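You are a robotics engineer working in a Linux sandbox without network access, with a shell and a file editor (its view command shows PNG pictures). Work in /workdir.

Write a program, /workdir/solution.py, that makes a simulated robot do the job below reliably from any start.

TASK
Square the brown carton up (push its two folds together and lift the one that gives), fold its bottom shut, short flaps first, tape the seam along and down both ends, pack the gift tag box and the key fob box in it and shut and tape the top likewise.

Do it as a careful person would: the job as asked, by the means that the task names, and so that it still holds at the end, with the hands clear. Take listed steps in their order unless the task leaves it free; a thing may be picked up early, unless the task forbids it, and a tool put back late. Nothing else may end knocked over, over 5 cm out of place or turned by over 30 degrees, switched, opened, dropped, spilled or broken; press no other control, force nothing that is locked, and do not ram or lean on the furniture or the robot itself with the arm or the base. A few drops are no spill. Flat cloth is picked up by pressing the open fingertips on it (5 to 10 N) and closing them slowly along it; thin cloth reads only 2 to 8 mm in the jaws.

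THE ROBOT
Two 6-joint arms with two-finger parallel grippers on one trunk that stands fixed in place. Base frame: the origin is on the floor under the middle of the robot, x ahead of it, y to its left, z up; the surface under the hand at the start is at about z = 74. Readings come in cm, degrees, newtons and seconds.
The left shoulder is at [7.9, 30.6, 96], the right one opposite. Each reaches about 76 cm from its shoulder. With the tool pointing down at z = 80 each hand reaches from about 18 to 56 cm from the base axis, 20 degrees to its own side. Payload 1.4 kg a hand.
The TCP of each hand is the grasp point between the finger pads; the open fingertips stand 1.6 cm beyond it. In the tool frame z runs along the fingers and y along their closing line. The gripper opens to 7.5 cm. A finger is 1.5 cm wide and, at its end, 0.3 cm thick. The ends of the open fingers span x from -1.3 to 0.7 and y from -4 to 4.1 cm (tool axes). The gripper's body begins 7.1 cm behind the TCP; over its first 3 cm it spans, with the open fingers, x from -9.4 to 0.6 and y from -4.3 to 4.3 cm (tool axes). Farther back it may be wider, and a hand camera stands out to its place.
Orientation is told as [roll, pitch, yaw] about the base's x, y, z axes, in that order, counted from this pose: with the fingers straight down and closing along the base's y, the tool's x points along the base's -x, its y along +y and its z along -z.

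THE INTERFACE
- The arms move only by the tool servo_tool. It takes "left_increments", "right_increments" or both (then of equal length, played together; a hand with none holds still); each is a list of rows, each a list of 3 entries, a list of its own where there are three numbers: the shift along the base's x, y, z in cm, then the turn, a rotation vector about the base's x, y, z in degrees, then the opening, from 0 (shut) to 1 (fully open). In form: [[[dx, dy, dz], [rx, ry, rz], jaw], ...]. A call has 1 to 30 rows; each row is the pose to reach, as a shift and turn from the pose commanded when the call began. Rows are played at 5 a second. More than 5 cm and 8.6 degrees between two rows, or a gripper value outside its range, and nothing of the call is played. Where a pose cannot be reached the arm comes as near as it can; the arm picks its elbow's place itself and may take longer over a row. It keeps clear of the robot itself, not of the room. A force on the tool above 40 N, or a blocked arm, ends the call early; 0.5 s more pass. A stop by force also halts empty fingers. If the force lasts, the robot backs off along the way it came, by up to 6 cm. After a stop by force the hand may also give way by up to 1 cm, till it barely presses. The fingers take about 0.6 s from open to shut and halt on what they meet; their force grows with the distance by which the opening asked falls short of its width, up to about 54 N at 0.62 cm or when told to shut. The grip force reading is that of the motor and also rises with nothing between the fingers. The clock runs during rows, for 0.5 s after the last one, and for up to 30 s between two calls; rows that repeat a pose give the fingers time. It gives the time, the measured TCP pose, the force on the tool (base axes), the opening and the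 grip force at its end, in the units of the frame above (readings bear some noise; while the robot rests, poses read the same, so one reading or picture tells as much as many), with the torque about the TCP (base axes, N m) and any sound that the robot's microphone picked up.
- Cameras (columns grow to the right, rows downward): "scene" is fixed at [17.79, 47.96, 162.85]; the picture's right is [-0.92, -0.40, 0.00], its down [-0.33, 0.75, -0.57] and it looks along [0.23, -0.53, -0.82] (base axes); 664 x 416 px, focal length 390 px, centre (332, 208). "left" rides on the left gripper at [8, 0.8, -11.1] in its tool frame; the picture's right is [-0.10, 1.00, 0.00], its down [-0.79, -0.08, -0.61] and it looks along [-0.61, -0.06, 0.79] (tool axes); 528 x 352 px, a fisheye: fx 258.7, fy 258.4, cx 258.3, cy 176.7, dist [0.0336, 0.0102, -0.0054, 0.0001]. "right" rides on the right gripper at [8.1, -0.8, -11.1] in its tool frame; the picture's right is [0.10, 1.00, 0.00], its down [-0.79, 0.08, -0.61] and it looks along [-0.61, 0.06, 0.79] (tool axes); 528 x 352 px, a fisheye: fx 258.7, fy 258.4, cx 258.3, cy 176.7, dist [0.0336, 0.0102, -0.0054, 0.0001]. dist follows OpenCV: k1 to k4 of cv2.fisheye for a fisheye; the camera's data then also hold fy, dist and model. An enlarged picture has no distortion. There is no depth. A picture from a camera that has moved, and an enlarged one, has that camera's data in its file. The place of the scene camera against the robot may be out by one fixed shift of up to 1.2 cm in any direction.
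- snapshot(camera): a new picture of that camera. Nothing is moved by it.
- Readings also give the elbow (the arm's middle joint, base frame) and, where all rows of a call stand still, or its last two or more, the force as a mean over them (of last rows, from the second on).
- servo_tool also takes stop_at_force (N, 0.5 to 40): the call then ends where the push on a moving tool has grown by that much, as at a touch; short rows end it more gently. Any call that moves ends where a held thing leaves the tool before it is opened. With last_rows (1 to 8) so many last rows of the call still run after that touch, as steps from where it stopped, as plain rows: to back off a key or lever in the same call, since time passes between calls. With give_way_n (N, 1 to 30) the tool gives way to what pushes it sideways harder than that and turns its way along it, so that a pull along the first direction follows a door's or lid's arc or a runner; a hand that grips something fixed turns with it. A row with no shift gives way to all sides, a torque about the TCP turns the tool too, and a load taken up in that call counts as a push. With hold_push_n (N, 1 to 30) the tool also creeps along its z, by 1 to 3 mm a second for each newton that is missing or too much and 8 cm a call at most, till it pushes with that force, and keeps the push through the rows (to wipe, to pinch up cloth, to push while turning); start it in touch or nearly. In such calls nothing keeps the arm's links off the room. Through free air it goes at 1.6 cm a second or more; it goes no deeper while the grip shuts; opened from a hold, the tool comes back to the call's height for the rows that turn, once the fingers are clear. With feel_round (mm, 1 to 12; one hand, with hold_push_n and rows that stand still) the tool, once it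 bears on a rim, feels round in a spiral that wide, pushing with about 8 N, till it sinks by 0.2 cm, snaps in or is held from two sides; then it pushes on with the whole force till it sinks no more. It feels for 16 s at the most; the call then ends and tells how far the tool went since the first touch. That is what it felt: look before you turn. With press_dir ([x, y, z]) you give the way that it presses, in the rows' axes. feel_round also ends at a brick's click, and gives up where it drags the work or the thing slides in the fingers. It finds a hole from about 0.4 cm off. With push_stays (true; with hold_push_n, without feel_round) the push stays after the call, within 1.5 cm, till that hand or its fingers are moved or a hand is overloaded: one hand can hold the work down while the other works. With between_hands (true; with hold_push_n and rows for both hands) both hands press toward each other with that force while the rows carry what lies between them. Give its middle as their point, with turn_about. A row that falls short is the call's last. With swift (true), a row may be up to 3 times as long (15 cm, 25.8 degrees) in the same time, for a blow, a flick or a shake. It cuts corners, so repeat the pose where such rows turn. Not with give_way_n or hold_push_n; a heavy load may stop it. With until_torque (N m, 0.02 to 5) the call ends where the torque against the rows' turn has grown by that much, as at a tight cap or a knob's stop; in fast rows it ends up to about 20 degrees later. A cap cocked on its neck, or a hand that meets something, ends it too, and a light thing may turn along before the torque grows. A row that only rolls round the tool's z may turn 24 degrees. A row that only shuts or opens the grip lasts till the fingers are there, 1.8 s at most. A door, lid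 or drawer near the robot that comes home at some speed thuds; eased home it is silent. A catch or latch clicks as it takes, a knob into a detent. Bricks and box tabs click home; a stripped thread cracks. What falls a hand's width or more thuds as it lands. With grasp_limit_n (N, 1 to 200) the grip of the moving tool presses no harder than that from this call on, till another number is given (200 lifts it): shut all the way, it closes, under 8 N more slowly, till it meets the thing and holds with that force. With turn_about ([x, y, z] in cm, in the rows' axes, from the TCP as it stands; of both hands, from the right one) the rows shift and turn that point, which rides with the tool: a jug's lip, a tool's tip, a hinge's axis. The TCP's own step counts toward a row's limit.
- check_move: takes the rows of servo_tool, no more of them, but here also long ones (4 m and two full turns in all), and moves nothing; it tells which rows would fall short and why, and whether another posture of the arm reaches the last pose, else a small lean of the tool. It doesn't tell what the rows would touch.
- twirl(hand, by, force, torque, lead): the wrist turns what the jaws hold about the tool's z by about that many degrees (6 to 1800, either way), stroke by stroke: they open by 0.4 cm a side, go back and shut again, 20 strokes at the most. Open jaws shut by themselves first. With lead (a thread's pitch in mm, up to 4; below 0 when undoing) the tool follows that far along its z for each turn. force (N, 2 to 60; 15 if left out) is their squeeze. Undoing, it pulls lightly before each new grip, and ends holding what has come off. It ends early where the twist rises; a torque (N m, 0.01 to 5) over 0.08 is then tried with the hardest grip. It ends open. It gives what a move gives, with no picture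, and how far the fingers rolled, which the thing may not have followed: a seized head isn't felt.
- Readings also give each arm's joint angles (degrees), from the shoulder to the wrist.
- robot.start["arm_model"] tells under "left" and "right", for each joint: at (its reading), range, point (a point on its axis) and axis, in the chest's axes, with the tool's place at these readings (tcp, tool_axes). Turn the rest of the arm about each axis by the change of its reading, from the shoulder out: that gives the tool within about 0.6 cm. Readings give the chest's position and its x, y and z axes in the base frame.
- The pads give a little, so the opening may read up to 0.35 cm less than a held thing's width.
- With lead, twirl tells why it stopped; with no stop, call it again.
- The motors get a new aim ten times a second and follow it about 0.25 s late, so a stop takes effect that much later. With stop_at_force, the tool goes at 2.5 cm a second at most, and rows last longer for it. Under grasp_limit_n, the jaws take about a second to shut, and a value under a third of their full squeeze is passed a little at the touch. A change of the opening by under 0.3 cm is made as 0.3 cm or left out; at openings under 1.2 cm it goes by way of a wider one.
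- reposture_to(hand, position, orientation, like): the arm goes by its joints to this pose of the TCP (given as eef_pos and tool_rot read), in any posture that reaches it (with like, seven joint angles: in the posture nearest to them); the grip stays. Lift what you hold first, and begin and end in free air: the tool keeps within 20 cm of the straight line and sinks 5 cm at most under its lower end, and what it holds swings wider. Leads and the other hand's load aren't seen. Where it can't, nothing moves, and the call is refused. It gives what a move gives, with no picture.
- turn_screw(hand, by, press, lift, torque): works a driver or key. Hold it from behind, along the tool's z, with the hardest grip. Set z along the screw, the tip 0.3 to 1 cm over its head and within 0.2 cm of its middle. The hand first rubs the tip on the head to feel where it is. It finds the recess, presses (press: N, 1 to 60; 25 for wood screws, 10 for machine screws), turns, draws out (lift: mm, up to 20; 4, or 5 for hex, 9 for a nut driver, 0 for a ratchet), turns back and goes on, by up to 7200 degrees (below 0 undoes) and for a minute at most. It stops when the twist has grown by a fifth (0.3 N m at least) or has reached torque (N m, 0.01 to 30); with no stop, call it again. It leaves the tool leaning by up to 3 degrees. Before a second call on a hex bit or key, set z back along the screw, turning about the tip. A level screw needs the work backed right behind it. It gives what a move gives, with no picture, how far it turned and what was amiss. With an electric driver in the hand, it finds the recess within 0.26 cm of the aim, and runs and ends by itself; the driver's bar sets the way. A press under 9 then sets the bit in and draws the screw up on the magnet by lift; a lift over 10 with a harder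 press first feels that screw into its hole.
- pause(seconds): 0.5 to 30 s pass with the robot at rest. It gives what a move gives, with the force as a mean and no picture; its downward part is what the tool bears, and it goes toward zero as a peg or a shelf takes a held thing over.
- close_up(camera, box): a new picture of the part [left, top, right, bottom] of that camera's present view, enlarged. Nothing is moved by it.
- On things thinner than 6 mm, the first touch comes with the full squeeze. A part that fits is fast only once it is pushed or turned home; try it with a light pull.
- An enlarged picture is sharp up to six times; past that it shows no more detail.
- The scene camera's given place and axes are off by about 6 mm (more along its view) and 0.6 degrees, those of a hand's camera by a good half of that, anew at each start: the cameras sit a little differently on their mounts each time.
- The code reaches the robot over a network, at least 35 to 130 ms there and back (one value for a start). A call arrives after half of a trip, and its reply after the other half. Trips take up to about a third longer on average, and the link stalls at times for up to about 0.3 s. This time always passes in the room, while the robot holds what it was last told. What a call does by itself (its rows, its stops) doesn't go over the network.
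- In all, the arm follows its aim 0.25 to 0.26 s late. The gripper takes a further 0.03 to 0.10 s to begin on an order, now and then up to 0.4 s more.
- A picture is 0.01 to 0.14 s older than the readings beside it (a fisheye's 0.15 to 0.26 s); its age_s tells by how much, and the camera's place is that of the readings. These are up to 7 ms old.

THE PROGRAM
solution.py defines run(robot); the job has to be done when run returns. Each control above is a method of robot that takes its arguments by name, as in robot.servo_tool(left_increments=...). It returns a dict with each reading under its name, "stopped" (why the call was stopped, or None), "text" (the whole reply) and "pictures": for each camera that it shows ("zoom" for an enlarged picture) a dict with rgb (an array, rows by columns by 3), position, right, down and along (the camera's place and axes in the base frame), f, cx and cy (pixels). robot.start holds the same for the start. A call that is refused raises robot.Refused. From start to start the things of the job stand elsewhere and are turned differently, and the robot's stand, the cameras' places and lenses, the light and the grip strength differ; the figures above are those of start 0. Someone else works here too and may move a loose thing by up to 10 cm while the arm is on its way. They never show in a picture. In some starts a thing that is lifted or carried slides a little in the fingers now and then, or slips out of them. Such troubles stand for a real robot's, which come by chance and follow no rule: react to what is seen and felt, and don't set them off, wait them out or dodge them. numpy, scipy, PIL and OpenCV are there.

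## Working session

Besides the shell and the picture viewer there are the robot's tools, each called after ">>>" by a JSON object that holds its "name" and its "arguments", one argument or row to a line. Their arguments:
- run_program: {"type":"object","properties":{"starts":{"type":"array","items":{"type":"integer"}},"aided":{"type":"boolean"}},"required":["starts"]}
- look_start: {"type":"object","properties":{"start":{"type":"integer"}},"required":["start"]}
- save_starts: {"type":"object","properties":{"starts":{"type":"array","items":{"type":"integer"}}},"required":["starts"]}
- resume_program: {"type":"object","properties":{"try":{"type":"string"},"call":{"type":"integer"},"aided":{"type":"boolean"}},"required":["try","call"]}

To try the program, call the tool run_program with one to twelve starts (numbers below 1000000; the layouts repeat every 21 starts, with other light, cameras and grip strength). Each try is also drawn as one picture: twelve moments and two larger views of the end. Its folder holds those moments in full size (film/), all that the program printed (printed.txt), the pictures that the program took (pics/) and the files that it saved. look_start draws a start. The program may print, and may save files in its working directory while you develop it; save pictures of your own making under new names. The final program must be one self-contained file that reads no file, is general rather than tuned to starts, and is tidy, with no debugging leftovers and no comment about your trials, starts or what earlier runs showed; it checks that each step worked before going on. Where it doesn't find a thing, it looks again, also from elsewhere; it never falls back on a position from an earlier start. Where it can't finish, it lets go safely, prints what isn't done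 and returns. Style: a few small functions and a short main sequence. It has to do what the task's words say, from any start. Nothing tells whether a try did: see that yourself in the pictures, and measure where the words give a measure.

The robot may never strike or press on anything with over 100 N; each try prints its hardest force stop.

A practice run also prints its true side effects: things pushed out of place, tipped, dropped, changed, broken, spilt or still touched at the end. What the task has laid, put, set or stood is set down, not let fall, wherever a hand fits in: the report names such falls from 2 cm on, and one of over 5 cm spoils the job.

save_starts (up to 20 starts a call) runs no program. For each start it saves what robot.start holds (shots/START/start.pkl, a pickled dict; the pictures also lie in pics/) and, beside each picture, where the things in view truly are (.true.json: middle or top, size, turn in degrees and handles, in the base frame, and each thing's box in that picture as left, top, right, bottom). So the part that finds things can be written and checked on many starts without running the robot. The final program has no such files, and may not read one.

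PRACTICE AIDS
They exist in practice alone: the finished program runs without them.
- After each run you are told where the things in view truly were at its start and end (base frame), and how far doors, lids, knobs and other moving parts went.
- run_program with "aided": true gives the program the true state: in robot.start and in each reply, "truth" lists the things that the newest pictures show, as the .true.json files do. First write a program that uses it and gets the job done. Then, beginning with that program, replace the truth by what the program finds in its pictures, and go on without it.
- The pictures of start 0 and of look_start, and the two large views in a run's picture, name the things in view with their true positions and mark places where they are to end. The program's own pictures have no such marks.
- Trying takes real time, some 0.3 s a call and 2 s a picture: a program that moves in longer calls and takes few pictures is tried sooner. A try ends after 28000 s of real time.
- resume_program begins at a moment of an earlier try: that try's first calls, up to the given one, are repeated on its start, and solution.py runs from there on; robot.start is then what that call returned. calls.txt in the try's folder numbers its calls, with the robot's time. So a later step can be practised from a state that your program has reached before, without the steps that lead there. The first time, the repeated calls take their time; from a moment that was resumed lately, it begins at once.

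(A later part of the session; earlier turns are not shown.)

View /workdir/runs/107_start24/film.png

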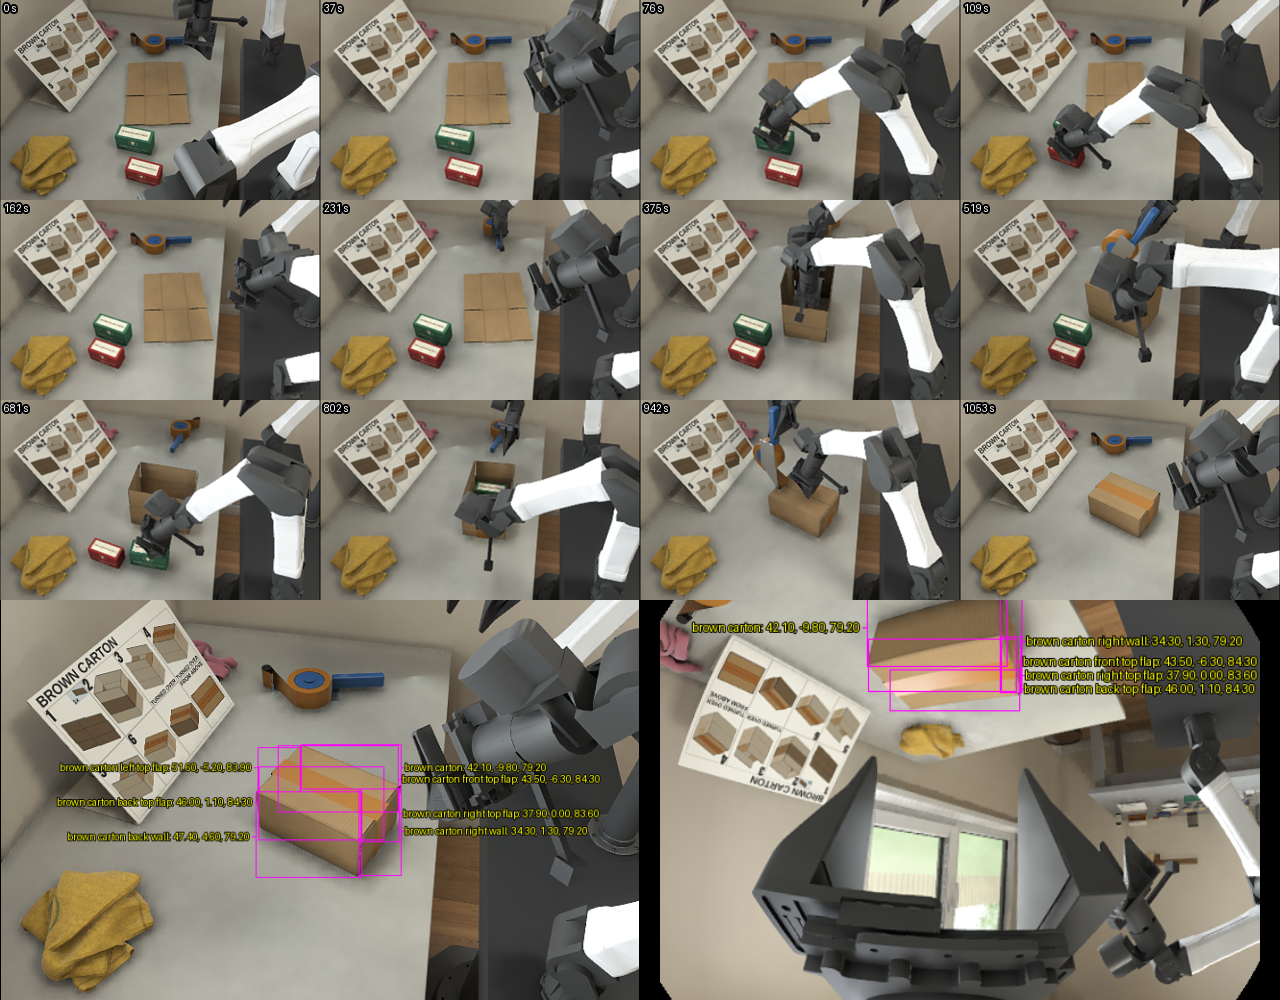

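```bash
cd /workdir && wc -l prog/*.py && cat prog/b_rig.py
```

```text
  284 prog/a_model.py
  219 prog/b_rig.py
  257 prog/c_see.py
  129 prog/d_handle.py
  439 prog/e_carton.py
   81 prog/f_main.py
 1409 total


# ---------------------------------------------------------------- moving

# A true tool pose; loads are the (point, force) pairs that act on the hand there.
Goal = namedtuple("Goal", "p R jaw loads", defaults=[None, ()])


def fingertip(tip, R, jaw=0.0, push=NONE):
    return Goal(tip - R @ TIP, R, jaw, [(tip, -push)])


class Arm:
    """One arm: its calibration, what it was last told and what it holds."""

    def __init__(self, rig, name, side):
        self.rig, self.name, self.side = rig, name, side
        self.shoulder = vec(6, 30 * side, 96)
        self.home = Goal(vec(25, 22 * side, 111), aim(-45 * side, 40), 1.0)
        self.errors = np.zeros(15)  # joint zeros, tool shift, camera shift, camera turn
        self.order, self.give = self.read(), np.zeros(6)  # the commanded angles, and how far loads bend them
        self.jaw, self.held, self.grasp, self.casts = 1.0, None, None, []
        middle = vec(35, 25 * side, 90)
        self.drift = np.radians(levers(self.shoulder, inverse(self.shoulder, middle, DOWN), middle))
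        camera, (p, R, _, _) = rig.reading["pictures"][name], forward(self.shoulder, self.order)
        self.mount = R.T @ (camera["position"] - p), R.T @ camera_axes(camera)

    @property
    def other(self):
        return self.rig.arms[self.side > 0]

    def base(self, errors=None):
        """The true shoulder: whatever the joint zeros, the readings are nearly right in the middle of the range."""
        errors = self.errors if errors is None else errors
        return self.shoulder + errors[6:9] - errors[:6] @ self.drift

    def read(self):
        R = Rotation.from_euler("xyz", self.rig.reading[self.name + "_tool_rot"], degrees=True).as_matrix() @ DOWN
        return inverse(self.shoulder, vec(*self.rig.reading[self.name + "_eef_pos"]), R)

    def joints(self):
        return self.read() + self.errors[:6]

    def pose(self):
        return forward(self.base(), self.joints())[:2]

    def tip(self):
        p, R = self.pose()
        return p + R @ TIP

    def gap(self):
        return self.rig.reading[self.name + "_finger_gap"]

    def push(self, point, loads=()):
        """The force that the hand puts out at a point, beyond bearing the known loads."""
        base, q = self.base(), self.joints()
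        torque = (self.order - self.read()) * STIFFNESS + sum(levers(base, q, at) @ force for at, force in loads)
        return np.linalg.lstsq(levers(base, q, point) / FRICTION[:, None], torque / FRICTION, rcond=None)[0]

    def solve(self, goal):
        """The command for a goal, and how far the goal's loads bend the joints."""
        q = inverse(self.base(), goal.p, goal.R)
        give = sum((levers(self.base(), q, at) @ force for at, force in goal.loads), np.zeros(6)) / STIFFNESS
        return q - give - self.errors[:6], give

    def slack(self, goals):
        return min(margin(self.solve(goal)[0]) for goal in goals)

    def move(self, *goals, **pace):
        self.rig.move({self: goals}, **pace)

    def grip(self, jaw, force=200):
        self.rig.play({self: [(self.order, jaw)]}, 1, 1, rest=4, grasp_limit_n=force)

    def spheres(self, postures, jaw):
        """Centres and radii of spheres over the hand, what it holds and the links, for many postures."""
        p, R, chain, _ = forward(self.base(), postures)
        load = [(solid.surface() - self.grasp[0]) @ self.grasp[1] for solid in self.held.form.solids] if self.held else []
        points = np.vstack(hand_parts(jaw) + load)
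        links = [chain[i] + (chain[i + 1] - chain[i]) * t for i, n in ((1, 3), (2, 6), (3, 2))
                 for t in np.linspace(0, 1, n + 1)[1:]]
        centres = np.concatenate([p[:, None] + points @ R.transpose(0, 2, 1), np.stack(links, 1)], 1)
        return centres, np.r_[np.zeros(len(points)), np.full(len(links), 3.5)]

    def clearance(self, postures, jaw, skip=None):
        """For each posture, the least distance to the room, the things, the other arm and the shoulder."""
        centres, radii = self.spheres(postures, jaw)
        things = [thing for thing in self.rig.things if thing not in (skip, self.held, self.other.held)]
        gaps = np.min([s.distance(centres) for s in ROOM + [s for thing in things for s in thing.solids()]], axis=0)
        points, sizes = self.other.spheres(self.other.joints()[None], self.other.jaw)
        apart = (cdist(centres.reshape(-1, 3), points[0]) - sizes).min(1).reshape(gaps.shape) - 2.5
        own = np.where(radii, np.inf, length(centres - self.shoulder) - 5.5)
        return (np.min([gaps, apart, own], axis=0) - radii).min(1)

    def room(self, goals, jaw, skip=None):
        return self.clearance(np.array([inverse(self.base(), goal.p, goal.R) for goal in goals]), jaw, skip)

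    def route(self, corners, jaw):
        """Postures along a route in joint space, and by how much it keeps clear of everything."""
        legs = [np.linspace(a, b, int(np.abs(b - a).max() / 3) + 2)[1:] for a, b in zip(corners, corners[1:])]
        postures = np.vstack([corners[0], *legs])
        gaps = self.clearance(postures, jaw)
        gone = np.r_[0, np.cumsum(length(np.diff(forward(NONE, postures)[0], axis=0)))]
        need = np.minimum(2.5, np.minimum(gaps[0] + gone / 6, gaps[-1] + (gone[-1] - gone) / 6) - .4)
        return postures, (gaps - need).min()

    def detours(self, start, end):
        """Routes to try: straight, over the top, by way of home, then through random postures."""
        def raised(q, height):
            p, R, _, _ = forward(NONE, q)
            return np.clip(inverse(NONE, p + Z * height, R), LIMITS[:, 0] + 8, LIMITS[:, 1] - 8)
        yield [start, end]
        for height in (5, 10, 16):
            yield [start, raised((start + end) / 2, height), end]
            yield [start, raised(start, height), raised(end, height), end]
        yield [start, raised(start, 5), inverse(self.shoulder, *self.home[:2]), raised(end, 5), end]
        chance = np.random.default_rng(0)
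        for spread in np.linspace(6, 30, 150):
            yield [start, *(raised(q + chance.normal(0, spread, 6), 6) for q in (start, end)), end]

    def travel(self, goal):
        """Goes to a goal through free air, round whatever is in the way."""
        (order, give), zeros = self.solve(goal), self.errors[:6]
        check(margin(order) >= 0, f"the {self.name} arm can't reach {goal.p.round()}")
        jaw, best = self.jaw if goal.jaw is None else goal.jaw, (None, -np.inf)
        for corners in self.detours(self.order + self.give + zeros, order + give + zeros):
            best = max(best, self.route(corners, max(jaw, self.jaw)), key=lambda route: route[1])
            if best[1] >= 0:
                break
        check(best[1] > -1, f"the {self.name} arm has no free way to {goal.p.round()}")
        postures = best[0] - np.linspace(self.give, give, len(best[0])) - zeros
        self.give = give
        self.rig.play({self: [(q, jaw) for q in spaced(postures)]}, step=4.8, turn=8.4)

    def look(self):
        self.rig.call("pause", seconds=.5)
        return View(self, self.rig.robot.snapshot(camera=self.name)["pictures"][self.name])


class Rig:
    """The two arms and what is known of the things around them."""

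    def __init__(self, robot):
        self.robot, self.reading, self.heard = robot, robot.start, []
        self.carton = Thing("brown carton", "brown", FLAT, (48, -22, -85))
        self.tags = Box("gift tag box", "green", (12.5, 5.2, 7.5), (50, 10, 0))
        self.fobs = Box("key fob box", "red", (11, 5, 6), (50, 10, 0))
        self.gun = Gun("tape gun", "blue", (43, -53, 0))
        self.things = [self.carton, self.tags, self.fobs, self.gun]
        self.arms = self.left, self.right = Arm(self, "left", 1), Arm(self, "right", -1)

    def call(self, control, arms=(), **options):
        try:
            self.reading = getattr(self.robot, control)(**options)
        except self.robot.Refused as refusal:
            self.reading = {**self.reading, "text": "", "stopped": str(refusal)}
        lines = self.reading["text"].splitlines()
        self.heard += [sound for line in lines if line.startswith("heard:") for sound in line[6:].strip().split(", ")]
        trouble = self.reading["stopped"] or next((line for line in lines if "out of reach" in line), None)
        for arm in arms if trouble else ():
            arm.order, arm.give = arm.read(), np.zeros(6)
        check(not trouble, trouble)

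    def play(self, orders, step, turn, rest=0, **options):
        """Leads the arms together through lists of (joint command, jaw), on straight lines."""
        rows = {arm: [] for arm in orders}
        start = last = {arm: forward(arm.shoulder, arm.order)[:2] for arm in orders}
        for stage in zip(*orders.values()):
            ends = {arm: forward(arm.shoulder, q)[:2] for arm, (q, _) in zip(orders, stage)}
            legs = {arm: (p - last[arm][0], to_rotvec(R @ last[arm][1].T)) for arm, (p, R) in ends.items()}
            count = int(max(max(length(d) / step, length(w) / turn) for d, w in legs.values())) + 1
            for arm, (_, jaw) in zip(orders, stage):
                arm.jaw = arm.jaw if jaw is None else jaw
                (p, R), (d, w) = last[arm], legs[arm]
                rows[arm] += [(p + d * t, from_rotvec(w * t) @ R, float(arm.jaw)) for t in np.arange(1, count + 1) / count]
            last = ends
        rows = {arm: way + way[-1:] * rest for arm, way in rows.items()}
        while any(rows.values()):
            count = min(min(30, within_half_turn(start[arm][1], way)) for arm, way in rows.items())
            for arm, way in rows.items():
                (p0, R0), rows[arm], start[arm] = start[arm], way[count:], way[count - 1][:2]
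                options[arm.name + "_increments"] = [[(p - p0).tolist(), to_rotvec(R @ R0.T).tolist(), jaw]
                                                     for p, R, jaw in way[:count]]
                arm.order = inverse(arm.shoulder, *start[arm])
            self.call("servo_tool", orders, **options)

    def move(self, ways, step=1.0, turn=6.0, rest=0):
        """Moves one arm, or both together, through lists of goals."""
        for arm, goals in ways.items():
            check(arm.slack(goals) >= 0, f"the {arm.name} arm can't reach all of the way to {goals[-1].p.round()}")
        for arm, goals in ways.items():
            arm.give = arm.solve(goals[-1])[1]
        self.play({arm: [(arm.solve(goal)[0], goal.jaw) for goal in goals] for arm, goals in ways.items()},
                  step, turn, rest)

    def travel(self, goals):
        """Takes the arms to their goals one after the other; one that is in the way makes room."""
        arms = sorted(goals, key=lambda arm: -arm.room([goals[arm]], 1.0)[0])
        if arms[0].room([goals[arms[0]]], 1.0)[0] < 1.5:
            arms[0].other.travel(arms[0].other.home)
        for arm in arms:
            arm.travel(goals[arm])

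    def both(self, goal, *stages, **pace):
        """Moves both arms through goal(arm, *stage) for each stage."""
        self.move({arm: [goal(arm, *stage) for stage in stages] for arm in self.arms}, **pace)


def within_half_turn(R0, rows):
    return next((i for i, row in enumerate(rows) if np.trace(row[1] @ R0.T) < -.9), len(rows))


def spaced(postures):
    """The same route with one posture for each row that the servo plays."""
    p, R, _, _ = forward(NONE, postures)
    turns = length(to_rotvec(R[1:] @ R[:-1].transpose(0, 2, 1)))
    rows = np.r_[0, np.cumsum(np.maximum(length(np.diff(p, axis=0)) / 3.5, turns / 7.5) + 1e-6)]
    marks = np.linspace(0, rows[-1], int(rows[-1]) + 2)[1:]
    return np.column_stack([np.interp(marks, rows, q) for q in postures.T])
```

```bash
cd /workdir && cat prog/e_carton.py
```

```text
# ---------------------------------------------------------------- squaring the carton and turning it over

SQUARING, MIDDLE, CREASING = vec(39.5, -7.5, -90), vec(42.5, -1, 90), vec(51.5, -19.5, 97.5)
TAPING, STAGING, GUN_REST = vec(45.2, -2.2, 163), vec(43, 21, 0), vec(47, -46, -102)
TUBES = [Form("lying", 72), Form("lying", 40)]


def slide(rig, goal, spots):
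    """Presses on the flat carton, with each arm at its spot along it, and drags it to the goal."""
    def press(arm, pose, lift=0, push=NONE):
        heading = bearing(Frame(start)(spots[arm], 0, 0) - arm.shoulder) + pose[2] - start[2]
        return fingertip(Frame(pose, 1.2 + lift)(spots[arm], 0, 0), aim(heading, 16), .7, push)

    def drag(arm):
        pull = unit(press(arm, goal).p - press(arm, start).p) * 2.2
        return [press(arm, start), press(arm, start, 0, -6 * Z),
                *(press(arm, pose, 0, pull - 6 * Z) for pose in between(start, goal)),
                press(arm, goal, 0, -6 * Z), press(arm, goal), press(arm, goal, 4)]
    start = rig.carton.pose
    rig.travel({arm: press(arm, start, 7) for arm in spots})
    confirm(rig.carton, spots)
    rig.move({arm: drag(arm) for arm in spots})
    rig.carton.pose = goal


def lay_out(rig, distance, angle):
    """Lays the flat carton in the middle, as nearly as that."""
    carton = rig.carton
    for _ in tries("lay the carton in the middle", lambda: near(carton.pose, SQUARING, distance, angle), 5):
        with careful(rig):
            if length(carton.pose[:2] - SQUARING[:2]) > 5:
                rig.left.travel(rig.left.home)
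                slide(rig, vec(*SQUARING[:2], carton.pose[2]), {rig.right: 0})
            else:
                slide(rig, SQUARING, {rig.left: -13, rig.right: 13})
        find(carton, rig.arms)


def leaning(arm, C, tip, lean=35, push=NONE):
    """Shut fingers that lean outward, with their flat side toward a fold."""
    return fingertip(tip, rot(C.V, -arm.side * lean) @ aim(C.azimuth + 90, 0), 0, push)


def meet_folds(rig, C, height):
    """Sets the left tip on the table at the left fold, and the right one that much higher at the right fold."""
    def beside(arm, gap, z, push=0):
        return leaning(arm, C, C(-arm.side * (HALF_LENGTH + HALF_WIDTH + gap), 0, level[arm] + z), push=-Z * push)
    level = dict.fromkeys(rig.arms, 0.0)
    rig.travel({arm: beside(arm, 1.7, 9) for arm in rig.arms})
    confirm(rig.carton, rig.arms)
    rig.both(beside, (1.7, 1.5), step=2)
    rig.both(beside, (1.7, 0), (1.7, 0, 5), step=.5)
    wanted = {rig.left: rig.left.tip()[2] + .05, rig.right: rig.right.tip()[2] + height}
    level = {arm: z - TABLE for arm, z in wanted.items()}
    rig.both(beside, (1.7, .4), step=.5)
    for _ in range(4):
        rig.both(beside, (1.1, 0), step=.5, rest=1)
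        misses = {arm: z - arm.tip()[2] for arm, z in wanted.items()}
        if max(map(abs, misses.values())) < .05:
            break
        level = {arm: level[arm] + .9 * miss for arm, miss in misses.items()}
    rig.move({rig.left: [beside(rig.left, -.6, 0, 1)], rig.right: [beside(rig.right, -.6, 0)]}, step=.3)


def push_folds(rig, height):
    """Pushes the folds together, lifts the right one and leads it past the upright, as the card springs back."""
    def arc(arm, angle, force, left_lean=35, right_lean=35, radius=15):
        tip = hinge + (C.U * cos(angle) + Z * sin(angle)) * radius
        push = unit(tip - foot) * force
        return leaning(arm, C, foot, left_lean, push - 2 * Z) if arm.side > 0 else leaning(arm, C, tip, right_lean, -push)
    C = Frame(rig.carton.pose)
    meet_folds(rig, C, height)
    foot, hinge, pace = rig.left.tip(), rig.right.tip() - C.U * 15, {"step": .7, "turn": 4}
    rig.both(arc, (0, 6), (5, 15), **pace)
    rig.both(arc, (5, 22), **pace)
    rig.both(arc, (8, 18), (12, 8, 35, 31), (18, 6, 35, 27), (30, 5, 35, 20), **pace)
    if abs(length(rig.right.tip() - rig.left.tip() + foot - hinge) - 15) > .6:
        rig.both(arc, (15, 4), (0, 2), **pace)
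        raise Failed("the fold doesn't give")
    rig.both(arc, (45, 4, 35, 15), (60, 3, 35, 10), (75, 3, 40, 10), (90, 3, 45, 10),
             *((angle, 0, 58, angle / 3 - 20, 14.3) for angle in (90, 100, 110, 120, 130, 138)), **pace)
    rig.call("pause", seconds=6)
    rig.both(arc, *((angle, 0, 58, max(10, angle / 3 - 20), 14.3) for angle in range(130, 50, -10)), step=1.2)
    rig.move({rig.left: [leaning(rig.left, C, foot - C.U * 3 + Z * z, 58) for z in (1, 6)],
              rig.right: [arc(rig.right, angle, 0, 58, 10, 16.5) for angle in (55, 50)]}, step=1.5)
    rig.carton.pose, rig.carton.form = vec(*C(-5.7, 0, 0)[:2], C.azimuth), TUBES[0]


def square_up(rig):
    carton = rig.carton
    for attempt in tries("square the carton up", lambda: carton.form.shear > 58):
        check(carton.form == FLAT, "the carton is only half open")
        lay_out(rig, 1.8, 4)
        with careful(rig):
            push_folds(rig, (.72, .88, .58, .75)[attempt])
        find(carton, rig.arms, [*TUBES, FLAT])


Quarter = namedtuple("Quarter", "across beyond half below ahead way jaw stagger start end")
# The line between the hands: its angle to the carton and how far beyond the middle it lies, so that gravity helps;
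# half the carton's width along it; how far below and ahead of it the edge is that must clear the table; the way
# round; the opening; how much higher the left hand is, which shears an open tube till all fingertips bear on it;
# and where the line is before and after.
QUARTERS = {
    "lying": Quarter(0, 0, HALF_LENGTH, HALF_WIDTH + CARD, HALF_HEIGHT + FLAP, 1, .85, 1.4, vec(40, -2.5, 90), MIDDLE),
    "standing": Quarter(90, 3.8, HALF_WIDTH, 12, HALF_LENGTH + 4.15, -1, .2, 0, vec(49, -2, 90), vec(44, -2, 90)),
    "on end": Quarter(90, 3.8, HALF_WIDTH, HALF_LENGTH + CARD, HALF_HEIGHT + 4.1, -1, .2, 0, vec(47.2, -2, 90),
                      vec(44.5, -2, 90))}


def shifted(pose, u, v):
    return vec(*Frame(pose)(u, v, 0)[:2], pose[2])


def squeeze_line(carton, quarter):
    return shifted((*carton.pose[:2], wrap(carton.pose[2] + quarter.across, 90, 180)), 0, -quarter.beyond)


def clamping(arm, quarter, F, turned, pitch, tilt, gap, force):
    """The two fingertips of a hand on a wall of the carton, when it has turned that far, or a gap off it."""
    tip = F(arm.side * (quarter.half + CARD + gap), 0, 0) + rot(F.U, turned) @ Z * quarter.stagger * (arm.side > 0)
    R = rot(F.U, pitch) @ aim(F.azimuth + 90 + 90 * arm.side, tilt)
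    return Goal(tip - R @ vec(-.6, 0, 1.6), R, quarter.jaw, [(tip, F.U * arm.side * force)])


def centre(rig, quarter):
    """Takes the carton between both hands, as level as they can be, and slides it straight in front of the robot."""
    def way(arm, tilt, pitch):
        stages = [(start, 4, 0), (start, 1, 0), *((pose, 0, 6.5) for pose in between(start, end)), (end, 0, 0), (end, 4, 0)]
        return [clamping(arm, quarter, Frame(pose, quarter.below + .5), 0, pitch, tilt, *stage) for pose, *stage in stages]

    def best_way(arm):
        options = (way(arm, *hold) for hold in product((77, 68, 55, 40), pitches))
        return max(options, key=lambda goals: min(2, arm.slack(goals), 2 * arm.room(goals, quarter.jaw, carton).min()))
    carton, start, end = rig.carton, squeeze_line(rig.carton, quarter), quarter.start
    pitches = (-45, -30) if quarter.stagger else (10, -13, -35)
    ways = {arm: best_way(arm) for arm in rig.arms}
    rig.travel({arm: way[0] for arm, way in ways.items()})
    confirm(carton, rig.arms)
    rig.move(ways, step=.8)
    carton.pose = vec(*shifted(end, 0, quarter.beyond)[:2], carton.pose[2] + end[2] - start[2])


def tumbling(arm, quarter):
    """The way of one hand as the two squeeze the carton and give it a quarter turn about the line between them."""
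    def clamp(twist, share, lift, gap, force):
        height = quarter.below * cos(90 * share) + quarter.ahead * sin(90 * share) + lift
        F, pitch = Frame(start + (end - start) * share, height), twist + quarter.way * (share - .5) * (86 - 5 * gap)
        return clamping(arm, quarter, F, quarter.way * 90 * share, pitch, 76.5 - 3 * gap, gap, force)
    start, end = squeeze_line(arm.rig.carton, quarter), quarter.end
    stages = [(0, 0, 4, 0), (0, 0, 1.5, 0), (0, 0, 0, 7.5), *((share, 1.3, 0, 6) for share in np.linspace(0, 1, 7)),
              (1, -.1, 0, 6), (1, 0, 0, 0), (1, 0, 1, 0), (1, 0, 4, 0)]
    return max(([clamp(twist, *stage) for stage in stages] for twist in range(-39, 4, 3)), key=arm.slack)


def tumble(rig, ways):
    rig.travel({arm: way[0] for arm, way in ways.items()})
    confirm(rig.carton, rig.arms)
    for first, last, step in ((1, 3, .7), (3, 10, .8), (10, 13, .5), (13, 14, 1.5)):
        rig.move({arm: way[first:last] for arm, way in ways.items()}, step=step, turn=4)


def turn_to(rig, form, azimuth):
    """Gives the carton the quarter turn that leads to a form."""
    carton, before = rig.carton, rig.carton.form
    quarter = QUARTERS[before.stance]
    for _ in tries("turn the carton", lambda: carton.form.stance == form.stance, 6):
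        with careful(rig):
            ways = {arm: tumbling(arm, quarter) for arm in rig.arms}
            within_reach = all(arm.slack(way) > 1 for arm, way in ways.items())
            if within_reach and near(squeeze_line(carton, quarter), quarter.start, 3, 8):
                tumble(rig, ways)
                carton.pose, carton.form = vec(*quarter.end[:2], azimuth), form
            else:
                centre(rig, quarter)
        find(carton, rig.arms, [before, form])


# ---------------------------------------------------------------- folding the flaps

Pinch = namedtuple("Pinch", "side tilt deep")
FAR_END, NEAR_END = Pinch(-1, 74, 2.2), Pinch(1, 74, 2.2)


def seam(carton, pose=None):
    """The frame of the seam: U runs along it, at the height of the long flaps' hinges."""
    return Frame(carton.pose if pose is None else pose, carton.form.solids[0].centre[2] + HALF_HEIGHT)


def fold_of(carton, pinch):
    return carton.form.near if pinch.side > 0 else carton.form.far


def pinching(C, pinch, fold, out=0.0, lift=0.0, jaw=None):
    """The left hand on a long flap, reaching in from its end, or that far out beyond its edge."""
    Q = rot(C.U, pinch.side * fold)
    R = Q @ aim(C.azimuth + 180, pinch.tilt)
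    on_flap = vec(HALF_LENGTH - .3 - pinch.deep, pinch.side * CARD / 2, 5 + out)
    return Goal(C(0, pinch.side * HALF_WIDTH, lift) + Q @ C.axes @ on_flap - R @ Z * 1.6, R, jaw)


def take_flap(rig, pinch):
    left, carton, fold = rig.left, rig.carton, fold_of(rig.carton, pinch)
    left.travel(pinching(seam(carton), pinch, fold, out=5, jaw=.5))
    confirm(carton, [left])
    left.move(*(pinching(seam(carton), pinch, fold, out) for out in (4.5, 0)))
    left.grip(0)
    check(.12 < left.gap() < .6, "the flap isn't in the fingers")


def leave_flap(rig, pinch):
    rig.left.grip(.45)
    rig.left.move(pinching(seam(rig.carton), pinch, fold_of(rig.carton, pinch), out=4.5), step=1.5)


def dragging(carton, pinch, goal):
    poses, fold = between(carton.pose, goal), fold_of(carton, pinch)
    return [pinching(seam(carton, pose), pinch, fold, lift=.4) for pose in poses] + [pinching(seam(carton, goal), pinch, fold)]


def drag_by_flap(rig, pinch, goal):
    rig.left.move(*dragging(rig.carton, pinch, goal), step=1.2, turn=5)
    rig.carton.pose = goal.copy()


def place_carton(rig, goal, distance=1.5, angle=4):
    """Slides the open carton to a pose by one of its long flaps."""
    def ease(pinch):
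        goals = dragging(carton, pinch, goal)
        return min(rig.left.slack(goals) / 8, rig.left.room(goals, 0, carton).min() / 2, 1)
    carton = rig.carton
    for _ in tries("put the carton in its place", lambda: near(carton.pose, goal, distance, angle)):
        with careful(rig):
            rig.right.travel(rig.right.home)
            middles = [Pinch(side, tilt, 8) for tilt in (45, 55) for side in (-1, 1)]
            pinch = max([*(middles if carton.form.far < 12 else ()), NEAR_END, FAR_END], key=ease)
            take_flap(rig, pinch)
            drag_by_flap(rig, pinch, goal)
            leave_flap(rig, pinch)
        find(carton, rig.arms)


def on_short_flap(arm, C, fold, radius, tilt, load=1.0, v=0.0):
    """A fingertip on the short flap of the arm's side, pushing as hard as the crease resists."""
    force = load * ((.14 * fold + 2.7) / radius + (fold > 85)) * (fold > 0)
    out, face = Z * cos(fold) - C.U * arm.side * sin(fold), Z * sin(fold) + C.U * arm.side * cos(fold)
    tip = C(arm.side * HALF_LENGTH, v, -CARD) + out * radius + face * CARD
    return fingertip(tip, aim(C.azimuth - 90 - arm.side * (93 - tilt / 4), tilt), 0, -face * force)


def fold_short_flaps(rig, packed):
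    """Bends the short flaps far in, so that they stay flat; over the boxes the right one is only held down."""
    def stages(arm, *steps):
        return [on_short_flap(arm, C, *step, v=2.5 * packed) for step in steps]
    C, held = seam(rig.carton), (95, 5, 32)
    rig.travel({arm: stages(arm, (-35, 9, 55))[0] for arm in rig.arms})
    confirm(rig.carton, rig.arms)
    flat = [(-20, 6.5, 55), (0, 6, 55), (20, 6, 55), (40, 6, 50), (60, 5.5, 45), (90, 5.5, 32)]
    beyond = [(110, 5.5, 26), (135, 5.5, 20), (150, 6, 15), (167, 6.3, 12)]
    back = [(150, 6, 15, .8), (135, 5.5, 20, .6), (110, 5.5, 26, .3), (95, 5, 32, .3)]
    rig.move({rig.left: stages(rig.left, *flat, *beyond),
              rig.right: stages(rig.right, *flat, *([held] * 4 if packed else beyond))})
    rig.call("pause", seconds=1)
    rig.move({rig.left: stages(rig.left, *back), rig.right: stages(rig.right, *([held] * 4 if packed else back))})
    rig.left.move(*stages(rig.left, (85, 5.5, 32, 0), (40, 7, 35, 0), (-10, 11, 45, 0)), step=1.5)
    rig.carton.form = rig.carton.form._replace(short=98)


def crease(rig, pinch, folds):
    """Rolls the pinched flap about its hinge."""
    rig.left.move(*(pinching(seam(rig.carton), pinch, fold) for fold in folds))
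    rig.carton.form = rig.carton.form._replace(**{"near" if pinch.side > 0 else "far": folds[-1]})


def set_crease(rig, pinch):
    """Bends the pinched flap flat, so that it stays leaning in."""
    crease(rig, pinch, (45, 60, 72, 85))
    rig.call("pause", seconds=5)
    crease(rig, pinch, (70, 55, 43))


def fold_flaps(rig, packed):
    """Folds the short flaps in and creases the long ones, so that they lean in over them."""
    carton = rig.carton
    for _ in tries("fold the short flaps and the far one", lambda: carton.form.short > 80 and carton.form.far > 30):
        place_carton(rig, MIDDLE, 2, 4)
        with careful(rig):
            if carton.form.short < 80 or packed:
                fold_short_flaps(rig, packed)
                find(carton, [rig.left], [carton.form, carton.form._replace(short=40)])
                check(carton.form.short > 80, "a short flap has sprung up")
            take_flap(rig, FAR_END)
            crease(rig, FAR_END, (15, 32))
            back_off(rig.right, 9)
            rig.right.travel(rig.right.home)
            drag_by_flap(rig, FAR_END, CREASING)
            set_crease(rig, FAR_END)
            leave_flap(rig, FAR_END)
        find(carton, rig.arms, [carton.form._replace(far=fold) for fold in (40, 5)])
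    for _ in tries("crease the near flap", lambda: carton.form.near > 30):
        with careful(rig):
            rig.right.travel(rig.right.home)
            take_flap(rig, NEAR_END)
            drag_by_flap(rig, NEAR_END, CREASING)
            crease(rig, NEAR_END, (15, 30))
            set_crease(rig, NEAR_END)
            drag_by_flap(rig, NEAR_END, TAPING)
            leave_flap(rig, NEAR_END)
        find(carton, rig.arms, [carton.form._replace(near=fold) for fold in (40, 5)])


# ---------------------------------------------------------------- taping and packing

WALL, TOP = HALF_LENGTH + 1.45, 1.5  # where the roller's axis is as it runs on an end wall and on the top


def rolling(gun, grasp, C, u, z, slope, push=NONE):
    """The right hand with the gun's roller at a place of the seam, and its handle at a slope toward U."""
    frame = Frame(NONE)
    frame.axes = np.column_stack([-C.U * cos(slope) - Z * sin(slope), Z * cos(slope) - C.U * sin(slope), C.V])
    frame.origin = C(u, 0, z) - frame.axes @ ROLLER
    return holding(gun, grasp, frame, (C(u, 0, z), -push))


def taping_grasp(rig):
    """The grasp on the gun's handle that leaves the arm most play at both ends of the carton."""
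    def play(grasp):
        ends = (-WALL - 2.5, -4.6, 87), (-WALL, TOP, 87), (WALL, -5.8, 44, -C.U * 6), (WALL + 2.5, -5.5, 44)
        return rig.right.slack([rolling(rig.gun, grasp, C, *end) for end in ends])
    C = seam(rig.carton)
    return max(((vec(3, 0, 2.4), aim(0, tilt, 180)) for tilt in range(0, 19, 3)), key=play)


def astride(C, u, z, gap, push=NONE):
    """The left hand with one fingertip on each long flap."""
    return fingertip(C(u, 0, z), aim(C.azimuth + 180, np.interp(z, (1, 9), (20, 36))), gap / OPENING, push)


def backing(C, z, press=0):
    """A left fingertip on the far part of the top, beside the seam."""
    return fingertip(C(-2.5, -4.8, z), aim(-60, 32), 0, -Z * press)


def shut_flaps(rig):
    """Presses both long flaps down with the left hand, which stays on them."""
    carton, C = rig.carton, seam(rig.carton)
    rig.left.travel(astride(C, 2.5, 10, 7.5))
    confirm(carton, [rig.left])
    stages = (5, 7.5, 0), (3, 7.5, 5), (2, 6.5, 10), (1, 5, 15), (.4, 3, 20)
    rig.left.move(*(astride(seam(carton), 1.5, z, gap, -Z * force) for z, gap, force in stages), step=.7)
    check(abs(C.of(rig.left.tip())[2]) < 1.2, "the long flaps don't go down")
    find(carton, [rig.right], [carton.form._replace(far=90, near=90)], spans=(4, 4, 14))


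def roll(rig, *stages, step=.5):
    """Leads the gun's roller through stages and tells how often tape was heard coming off the roll."""
    rig.heard.clear()
    rig.right.move(*(rolling(rig.gun, rig.right.grasp, seam(rig.carton), *stage) for stage in stages), step=step)
    return rig.heard.count("rip")


def run_tape(rig):
    """Rolls the tape up the far end, along the seam and down the near end, while the left hand holds the carton."""
    C, left = seam(rig.carton), rig.left
    inward, down, outward = C.U * 6, -Z * 6.5, -C.U * 7
    rig.right.travel(rolling(rig.gun, rig.right.grasp, C, -WALL - 2.5, -4.8, 87))
    farther = roll(rig, (-WALL - .4, -4.8, 87), (-WALL, -4.8, 87, inward), (-WALL, 0, 87, inward))
    top = roll(rig, (-WALL, .5, 87, inward / 3), (-WALL, 1.5, 87), (-11.4, 2, 87), (-10, 1.7, 87), (-9.9, TOP, 87, down))
    check(C.of(held_frame(rig.right)(*ROLLER))[2] > .6, "the roller hasn't come over the far edge")
    top += roll(rig, (-6.5, TOP, 87, down))
    left.move(astride(C, 2, -.2, 3, -Z * 8), astride(C, 2, -.2, 3), astride(C, 3, 1.5, 3), astride(C, 14, 4, 3))
    left.travel(fingertip(C(12, -22, 10), aim(-60, 35)))
    top += roll(rig, (-3, TOP, 76, down), (4, TOP, 50, down), (9.6, TOP, 44, down))
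    left.travel(backing(C, 3))
    left.move(*(backing(C, .3, press) for press in (0, 20)), step=.8)
    roll(rig, (9.8, TOP, 44), (11.8, 1.7, 44), (WALL + .6, .8, 44), (WALL + .8, -.4, 44), (WALL + .5, -1.5, 44))
    nearer = roll(rig, (WALL, -1.5, 44, outward), (WALL, -5.7, 44, outward))
    roll(rig, (WALL, -5.3, 44), (WALL + 2.5, -5.5, 44), step=.8)
    left.move(*(backing(C, z) for z in (.3, 3)))
    left.travel(left.home)
    roll(rig, (WALL + 5, -4, 60), (WALL + 8, -1, 75), (WALL + 8, 4, 75), step=1.2)
    return farther >= 2 and top >= 9 and nearer >= 2


def is_shut(carton):
    return min(carton.form.far, carton.form.near) > 75


def tape_shut(rig):
    """Shuts the long flaps and tapes them."""
    carton, taped = rig.carton, False
    forms = [carton.form._replace(far=90, near=90), carton.form]
    for _ in tries("tape the seam", lambda: is_shut(carton) and taped):
        if not is_shut(carton):
            place_carton(rig, TAPING, 2, 6)
        with careful(rig):
            shut_flaps(rig)
            grasp = taping_grasp(rig)
            take(rig.right, rig.gun, grasp)
            rig.right.move(holding(rig.gun, grasp, Frame(rig.gun.pose, 5)))
            taped = run_tape(rig)
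            rig.right.travel(holding(rig.gun, grasp, Frame(GUN_REST, 4)))
            put_down(rig.right, GUN_REST)
        find(rig.gun, [rig.right])
        find(carton, rig.arms, forms)
        relocate(rig, rig.gun, [rig.right], [GUN_REST], tolerance=4)


def lower_in(rig, box, grasp, v, way):
    """Lifts the held box over the flaps and sets it in the carton; the way has (u, height, lean, pitch)."""
    def at(u, height, lean, pitch):
        frame = Frame((*C(u, v, 0)[:2], C.azimuth - 90), height)
        frame.axes = rot(C.V, lean) @ rot(C.U, -pitch) @ frame.axes
        return frame
    left, C = rig.left, Frame(rig.carton.pose)
    frames = [Frame(box.pose, 3), at(20, 12, 0, 6), at(19, 22, 0, 14), at(*way[0])]
    left.move(*(holding(box, grasp, frame) for frame in frames), step=2)
    left.move(*(holding(box, grasp, at(*stage)) for stage in way[1:]), grasping(grasp, at(*way[-1])), step=.8)
    check(abs(left.gap() - box.width) < .6, f"the {box.name} has slipped")
    check(length(left.pose()[0] - grasping(grasp, at(*way[-1])).p) < 1.6, f"the {box.name} doesn't go in")
    left.held = None
    rig.things.remove(box)
    left.grip((box.width + .8) / OPENING)
    left.move(*(grasping(grasp, at(*stage)) for stage in way[-2::-1]), step=1.5)


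def pack(rig, box, off_centre, tilt, v, way):
    grasp = Z * (box.height + .1) - X * off_centre, aim(0, tilt)
    for _ in tries(f"pack the {box.name}", lambda: box not in rig.things, 3):
        find(box, [rig.left])
        relocate(rig, box, [rig.left], [STAGING], tolerance=3)
        place_carton(rig, MIDDLE, 2, 5)
        box.pose[2] = wrap(box.pose[2], 0, 180)
        with careful(rig):
            take(rig.left, box, grasp)
            lower_in(rig, box, grasp, v, way)
        find(rig.carton, rig.arms)
```

```bash
cd /workdir && cat prog/d_handle.py prog/f_main.py
```

```text
# ---------------------------------------------------------------- handling things

def tries(what, done, count=4):
    """Counts attempts until the thing is done."""
    for attempt in range(count):
        if done():
            return
        yield attempt
    check(done(), f"it didn't work to {what}")


@contextmanager
def careful(rig):
    """Whatever goes wrong within, the hands end free, so that they can look and try again."""
    try:
        yield
    except Failed as trouble:
        print("Trouble:", trouble)
        let_go(rig)


def let_go(rig):
    """Takes the force off, lays back what is still held and draws the hands away."""
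    for arm in rig.arms[::-1]:
        if arm.held and abs(arm.gap() - arm.held.width) > .8:
            frame = held_frame(arm)
            arm.held.pose, arm.held = vec(*frame.origin[:2], bearing(frame.axes[:, 0])), None
        with suppress(Failed):
            if arm.held:
                arm.travel(holding(arm.held, arm.grasp, Frame(arm.held.pose, 3)))
                put_down(arm, arm.held.pose)
            else:
                back_off(arm)


def back_off(arm, distance=5):
    p, R = arm.pose()
    jaw = max(arm.jaw, min(1, (arm.gap() + 1.5) / OPENING))
    ways = [[Goal(p, R, jaw), Goal(p + way * distance, R, jaw)] for way in (-R @ Z, unit(Z - R @ Z), Z, NONE)]
    arm.move(*max(ways, key=lambda goals: min(arm.slack(goals), 1) + min(arm.room(goals, jaw)[1], 1)), step=1.5)


def grasping(grasp, frame, jaw=None):
    return Goal(frame(*grasp[0]), frame.axes @ grasp[1], jaw)


def holding(thing, grasp, frame, *loads):
    return grasping(grasp, frame)._replace(loads=[(frame(*thing.balance), -Z * thing.weight), *loads])


def held_frame(arm):
    (p, R), (place, axes), frame = arm.pose(), arm.grasp, Frame(NONE)
    frame.axes = R @ axes.T
    frame.origin = p - frame.axes @ place
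    return frame


def take(arm, thing, grasp, skew=0):
    """Grips the thing; fingers that come down askew turn it by that much."""
    arm.travel(grasping(grasp, Frame(thing.pose + Z * skew, 8), 1.0))
    confirm(thing, [arm])
    thing.pose = thing.pose + Z * skew
    arm.move(*(grasping(grasp, Frame(thing.pose, lift), thing.jaw) for lift in (7, 0)))
    arm.grip(0, thing.squeeze)
    check(abs(arm.gap() - thing.width) < .6, f"the {thing.name} isn't in the fingers")
    arm.held, arm.grasp = thing, grasp


def put_down(arm, pose):
    thing, grasp = arm.held, arm.grasp
    arm.move(holding(thing, grasp, Frame(pose, .5)), holding(thing, grasp, Frame(pose)), grasping(grasp, Frame(pose)),
             step=.6)
    arm.held, thing.pose = None, vec(*pose)
    arm.grip((thing.width + 1.5) / OPENING)
    arm.move(grasping(grasp, Frame(pose, 8)), step=2)


def carry(arm, end):
    """Carries the held thing just over the table, round other things, or else over them."""
    start = arm.held.pose
    vias = sorted(product(range(38, 62, 4), range(-58, 33, 5), (start[2], end[2])),
                  key=lambda via: length(via[:2] - start[:2]) + length(via[:2] - end[:2]))
    for lift, *corners in [(1.8, start, end), *((1.8, start, via, end) for via in vias[:50]), (10, start, end)]:
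        goals = [holding(arm.held, arm.grasp, Frame(pose, lift))
                 for leg in zip(corners, corners[1:]) for pose in between(*leg)]
        room = arm.room(goals, arm.held.width / OPENING)
        if room.min() > min(room[0], room[-1], 1.2) - .3 and arm.slack(goals) > 0:
            return arm.move(*goals, step=1.5)
    raise Failed(f"there is no way for the {arm.held.name}")


def room_for(rig, thing, place):
    points = np.vstack([solid.surface() for solid in thing.solids(place)])
    return min(solid.distance(points).min() for other in rig.things if other is not thing for solid in other.solids())


def plan_shift(rig, thing, arms, places):
    """The first free place that an arm can take the thing to, with that arm, its best grasp and skew."""
    def ease(option):
        arm, grasp, skew, end = option
        goals = [grasping(grasp, Frame(pose, lift)) for pose in (thing.pose + Z * skew, end) for lift in (0, 4, 8)]
        slack = arm.slack(goals) / 15
        return slack if slack < .1 else min(slack, arm.room(goals, thing.jaw, thing).min() / .7, 1 - abs(skew) / 30)
    for place in places:
        ends = [vec(*place) + Z * turn for turn in range(-720, 721, thing.period)
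                if abs(place[2] + turn - thing.pose[2]) <= 180]
        if room_for(rig, thing, place) > .8:
            best = max(product(arms, thing.grasps, thing.skews, ends), key=ease)
            if ease(best) > .2:
                return best
    return None


def relocate(rig, thing, arms, places, stopovers=(), tolerance=2.0):
    """Moves a box or the gun to one of the places, if need be by way of a stopover."""
    for _ in tries(f"move the {thing.name}", lambda: any(near(thing.pose, p, tolerance, 10) for p in places), 5):
        rig.travel({arm: arm.home for arm in rig.arms})
        plan = plan_shift(rig, thing, arms, [*places, *stopovers])
        check(plan, f"no hand can move the {thing.name}")
        arm, grasp, skew, end = plan
        with careful(rig):
            take(arm, thing, grasp, skew)
            carry(arm, end)
            put_down(arm, end)
            if recognise(thing, [arm.look()]):
                continue
        find(thing, [arm], spans=(16, 16, 60))


# ---------------------------------------------------------------- the job

def find_things(rig):
    """Finds everything roughly from above, calibrates on the flat carton, then finds the rest exactly."""
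    things, views = rig.things, [arm.look() for arm in rig.arms]
    rig.things = [Thing("working place", None, Shape([block((30, -75, 0), (70, 35, 8))]), NONE)]
    for arm in rig.arms:
        arm.travel(arm.home)
        views.append(arm.look())
    for thing, spans in ((rig.carton, (12, 24, 42)), (rig.tags, (20, 25, 90)), (rig.fobs, (20, 25, 90))):
        thing.pose = next(rough_poses(thing, thing.form, views, spans))
    check(any(calibrate(rig, 3) > .6 for _ in range(3)), "the carton isn't to be seen")
    find(rig.gun, [rig.right], spans=(16, 18, 42))
    rig.gun.home = rig.gun.pose
    for box in (rig.tags, rig.fobs):
        find(box, [rig.left], spans=(11, 11, 90))
    rig.things = things


def set_boxes_aside(rig):
    """Puts each box in its waiting place; one that is in the other's way goes to a stopover first."""
    def is_aside(box):
        return near(box.pose, places[box], 2, 10)
    stopovers = [(x, y, azimuth) for x in (50, 44, 56) for y in (12, 6, 18) for azimuth in (0, 30, -30)]
    places = {rig.fobs: vec(60.5, 21.5, -12), rig.tags: vec(61, 12.5, -12)}
    for _ in tries("set the boxes aside", lambda: all(map(is_aside, places))):
        rig.travel({arm: arm.home for arm in rig.arms})
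        box, other = sorted(places, key=lambda box: (is_aside(box), -room_for(rig, box, places[box])))
        if room_for(rig, box, places[box]) > .8 and plan_shift(rig, box, rig.arms, [places[box], *stopovers]):
            relocate(rig, box, rig.arms, [places[box]], stopovers)
        else:
            relocate(rig, other, rig.arms, [STAGING], stopovers)


def make_room(rig):
    """Sets the boxes and the gun aside and lays the carton in the middle, where both arms calibrate on it."""
    set_boxes_aside(rig)
    lay_out(rig, 5, 90)
    check(any(calibrate(rig, 6) > .7 for _ in range(2)), "the arms can't be calibrated")
    find(rig.gun, [rig.right])
    relocate(rig, rig.gun, [rig.right], [GUN_REST])


def shut_bottom(rig):
    turn_to(rig, Form("standing", 87.4), 90)
    fold_flaps(rig, packed=False)


def pack_boxes(rig):
    turn_to(rig, rig.carton.form._replace(stance="on end"), 180)
    turn_to(rig, Form("standing", 92.6, below=90), 180)
    pack(rig, rig.tags, 3.2, 4, 0, [(-1.5, 22, 15, 10), (-3.5, 13, 10, 3), (-5.5, 7, 12, 0), (-7, 1.3, 12, 0)])
    pack(rig, rig.fobs, 2.8, 0, .6, [(1.5, 22, 15, 10), (.8, 13, 10, 4), (.2, 7, 8, 2), (-.2, .9, 7, 0)])


def shut_top(rig):
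    fold_flaps(rig, packed=True)


def tidy_up(rig):
    relocate(rig, rig.gun, [rig.right], [rig.gun.home])
    for arm in rig.arms:
        arm.travel(arm.home)


STEPS = [("finding the things", find_things), ("making room", make_room), ("squaring the carton up", square_up),
         ("folding the bottom shut", shut_bottom), ("taping the bottom", tape_shut), ("packing the boxes", pack_boxes),
         ("folding the top shut", shut_top), ("taping the top", tape_shut)]


def run(robot):
    rig, left_to_do = Rig(robot), list(STEPS)
    with careful(rig):
        while left_to_do:
            left_to_do[0][1](rig)
            left_to_do.pop(0)
    with careful(rig):
        tidy_up(rig)
    print("Not done: " + ", ".join(name for name, _ in left_to_do) if left_to_do else "Done.")
```

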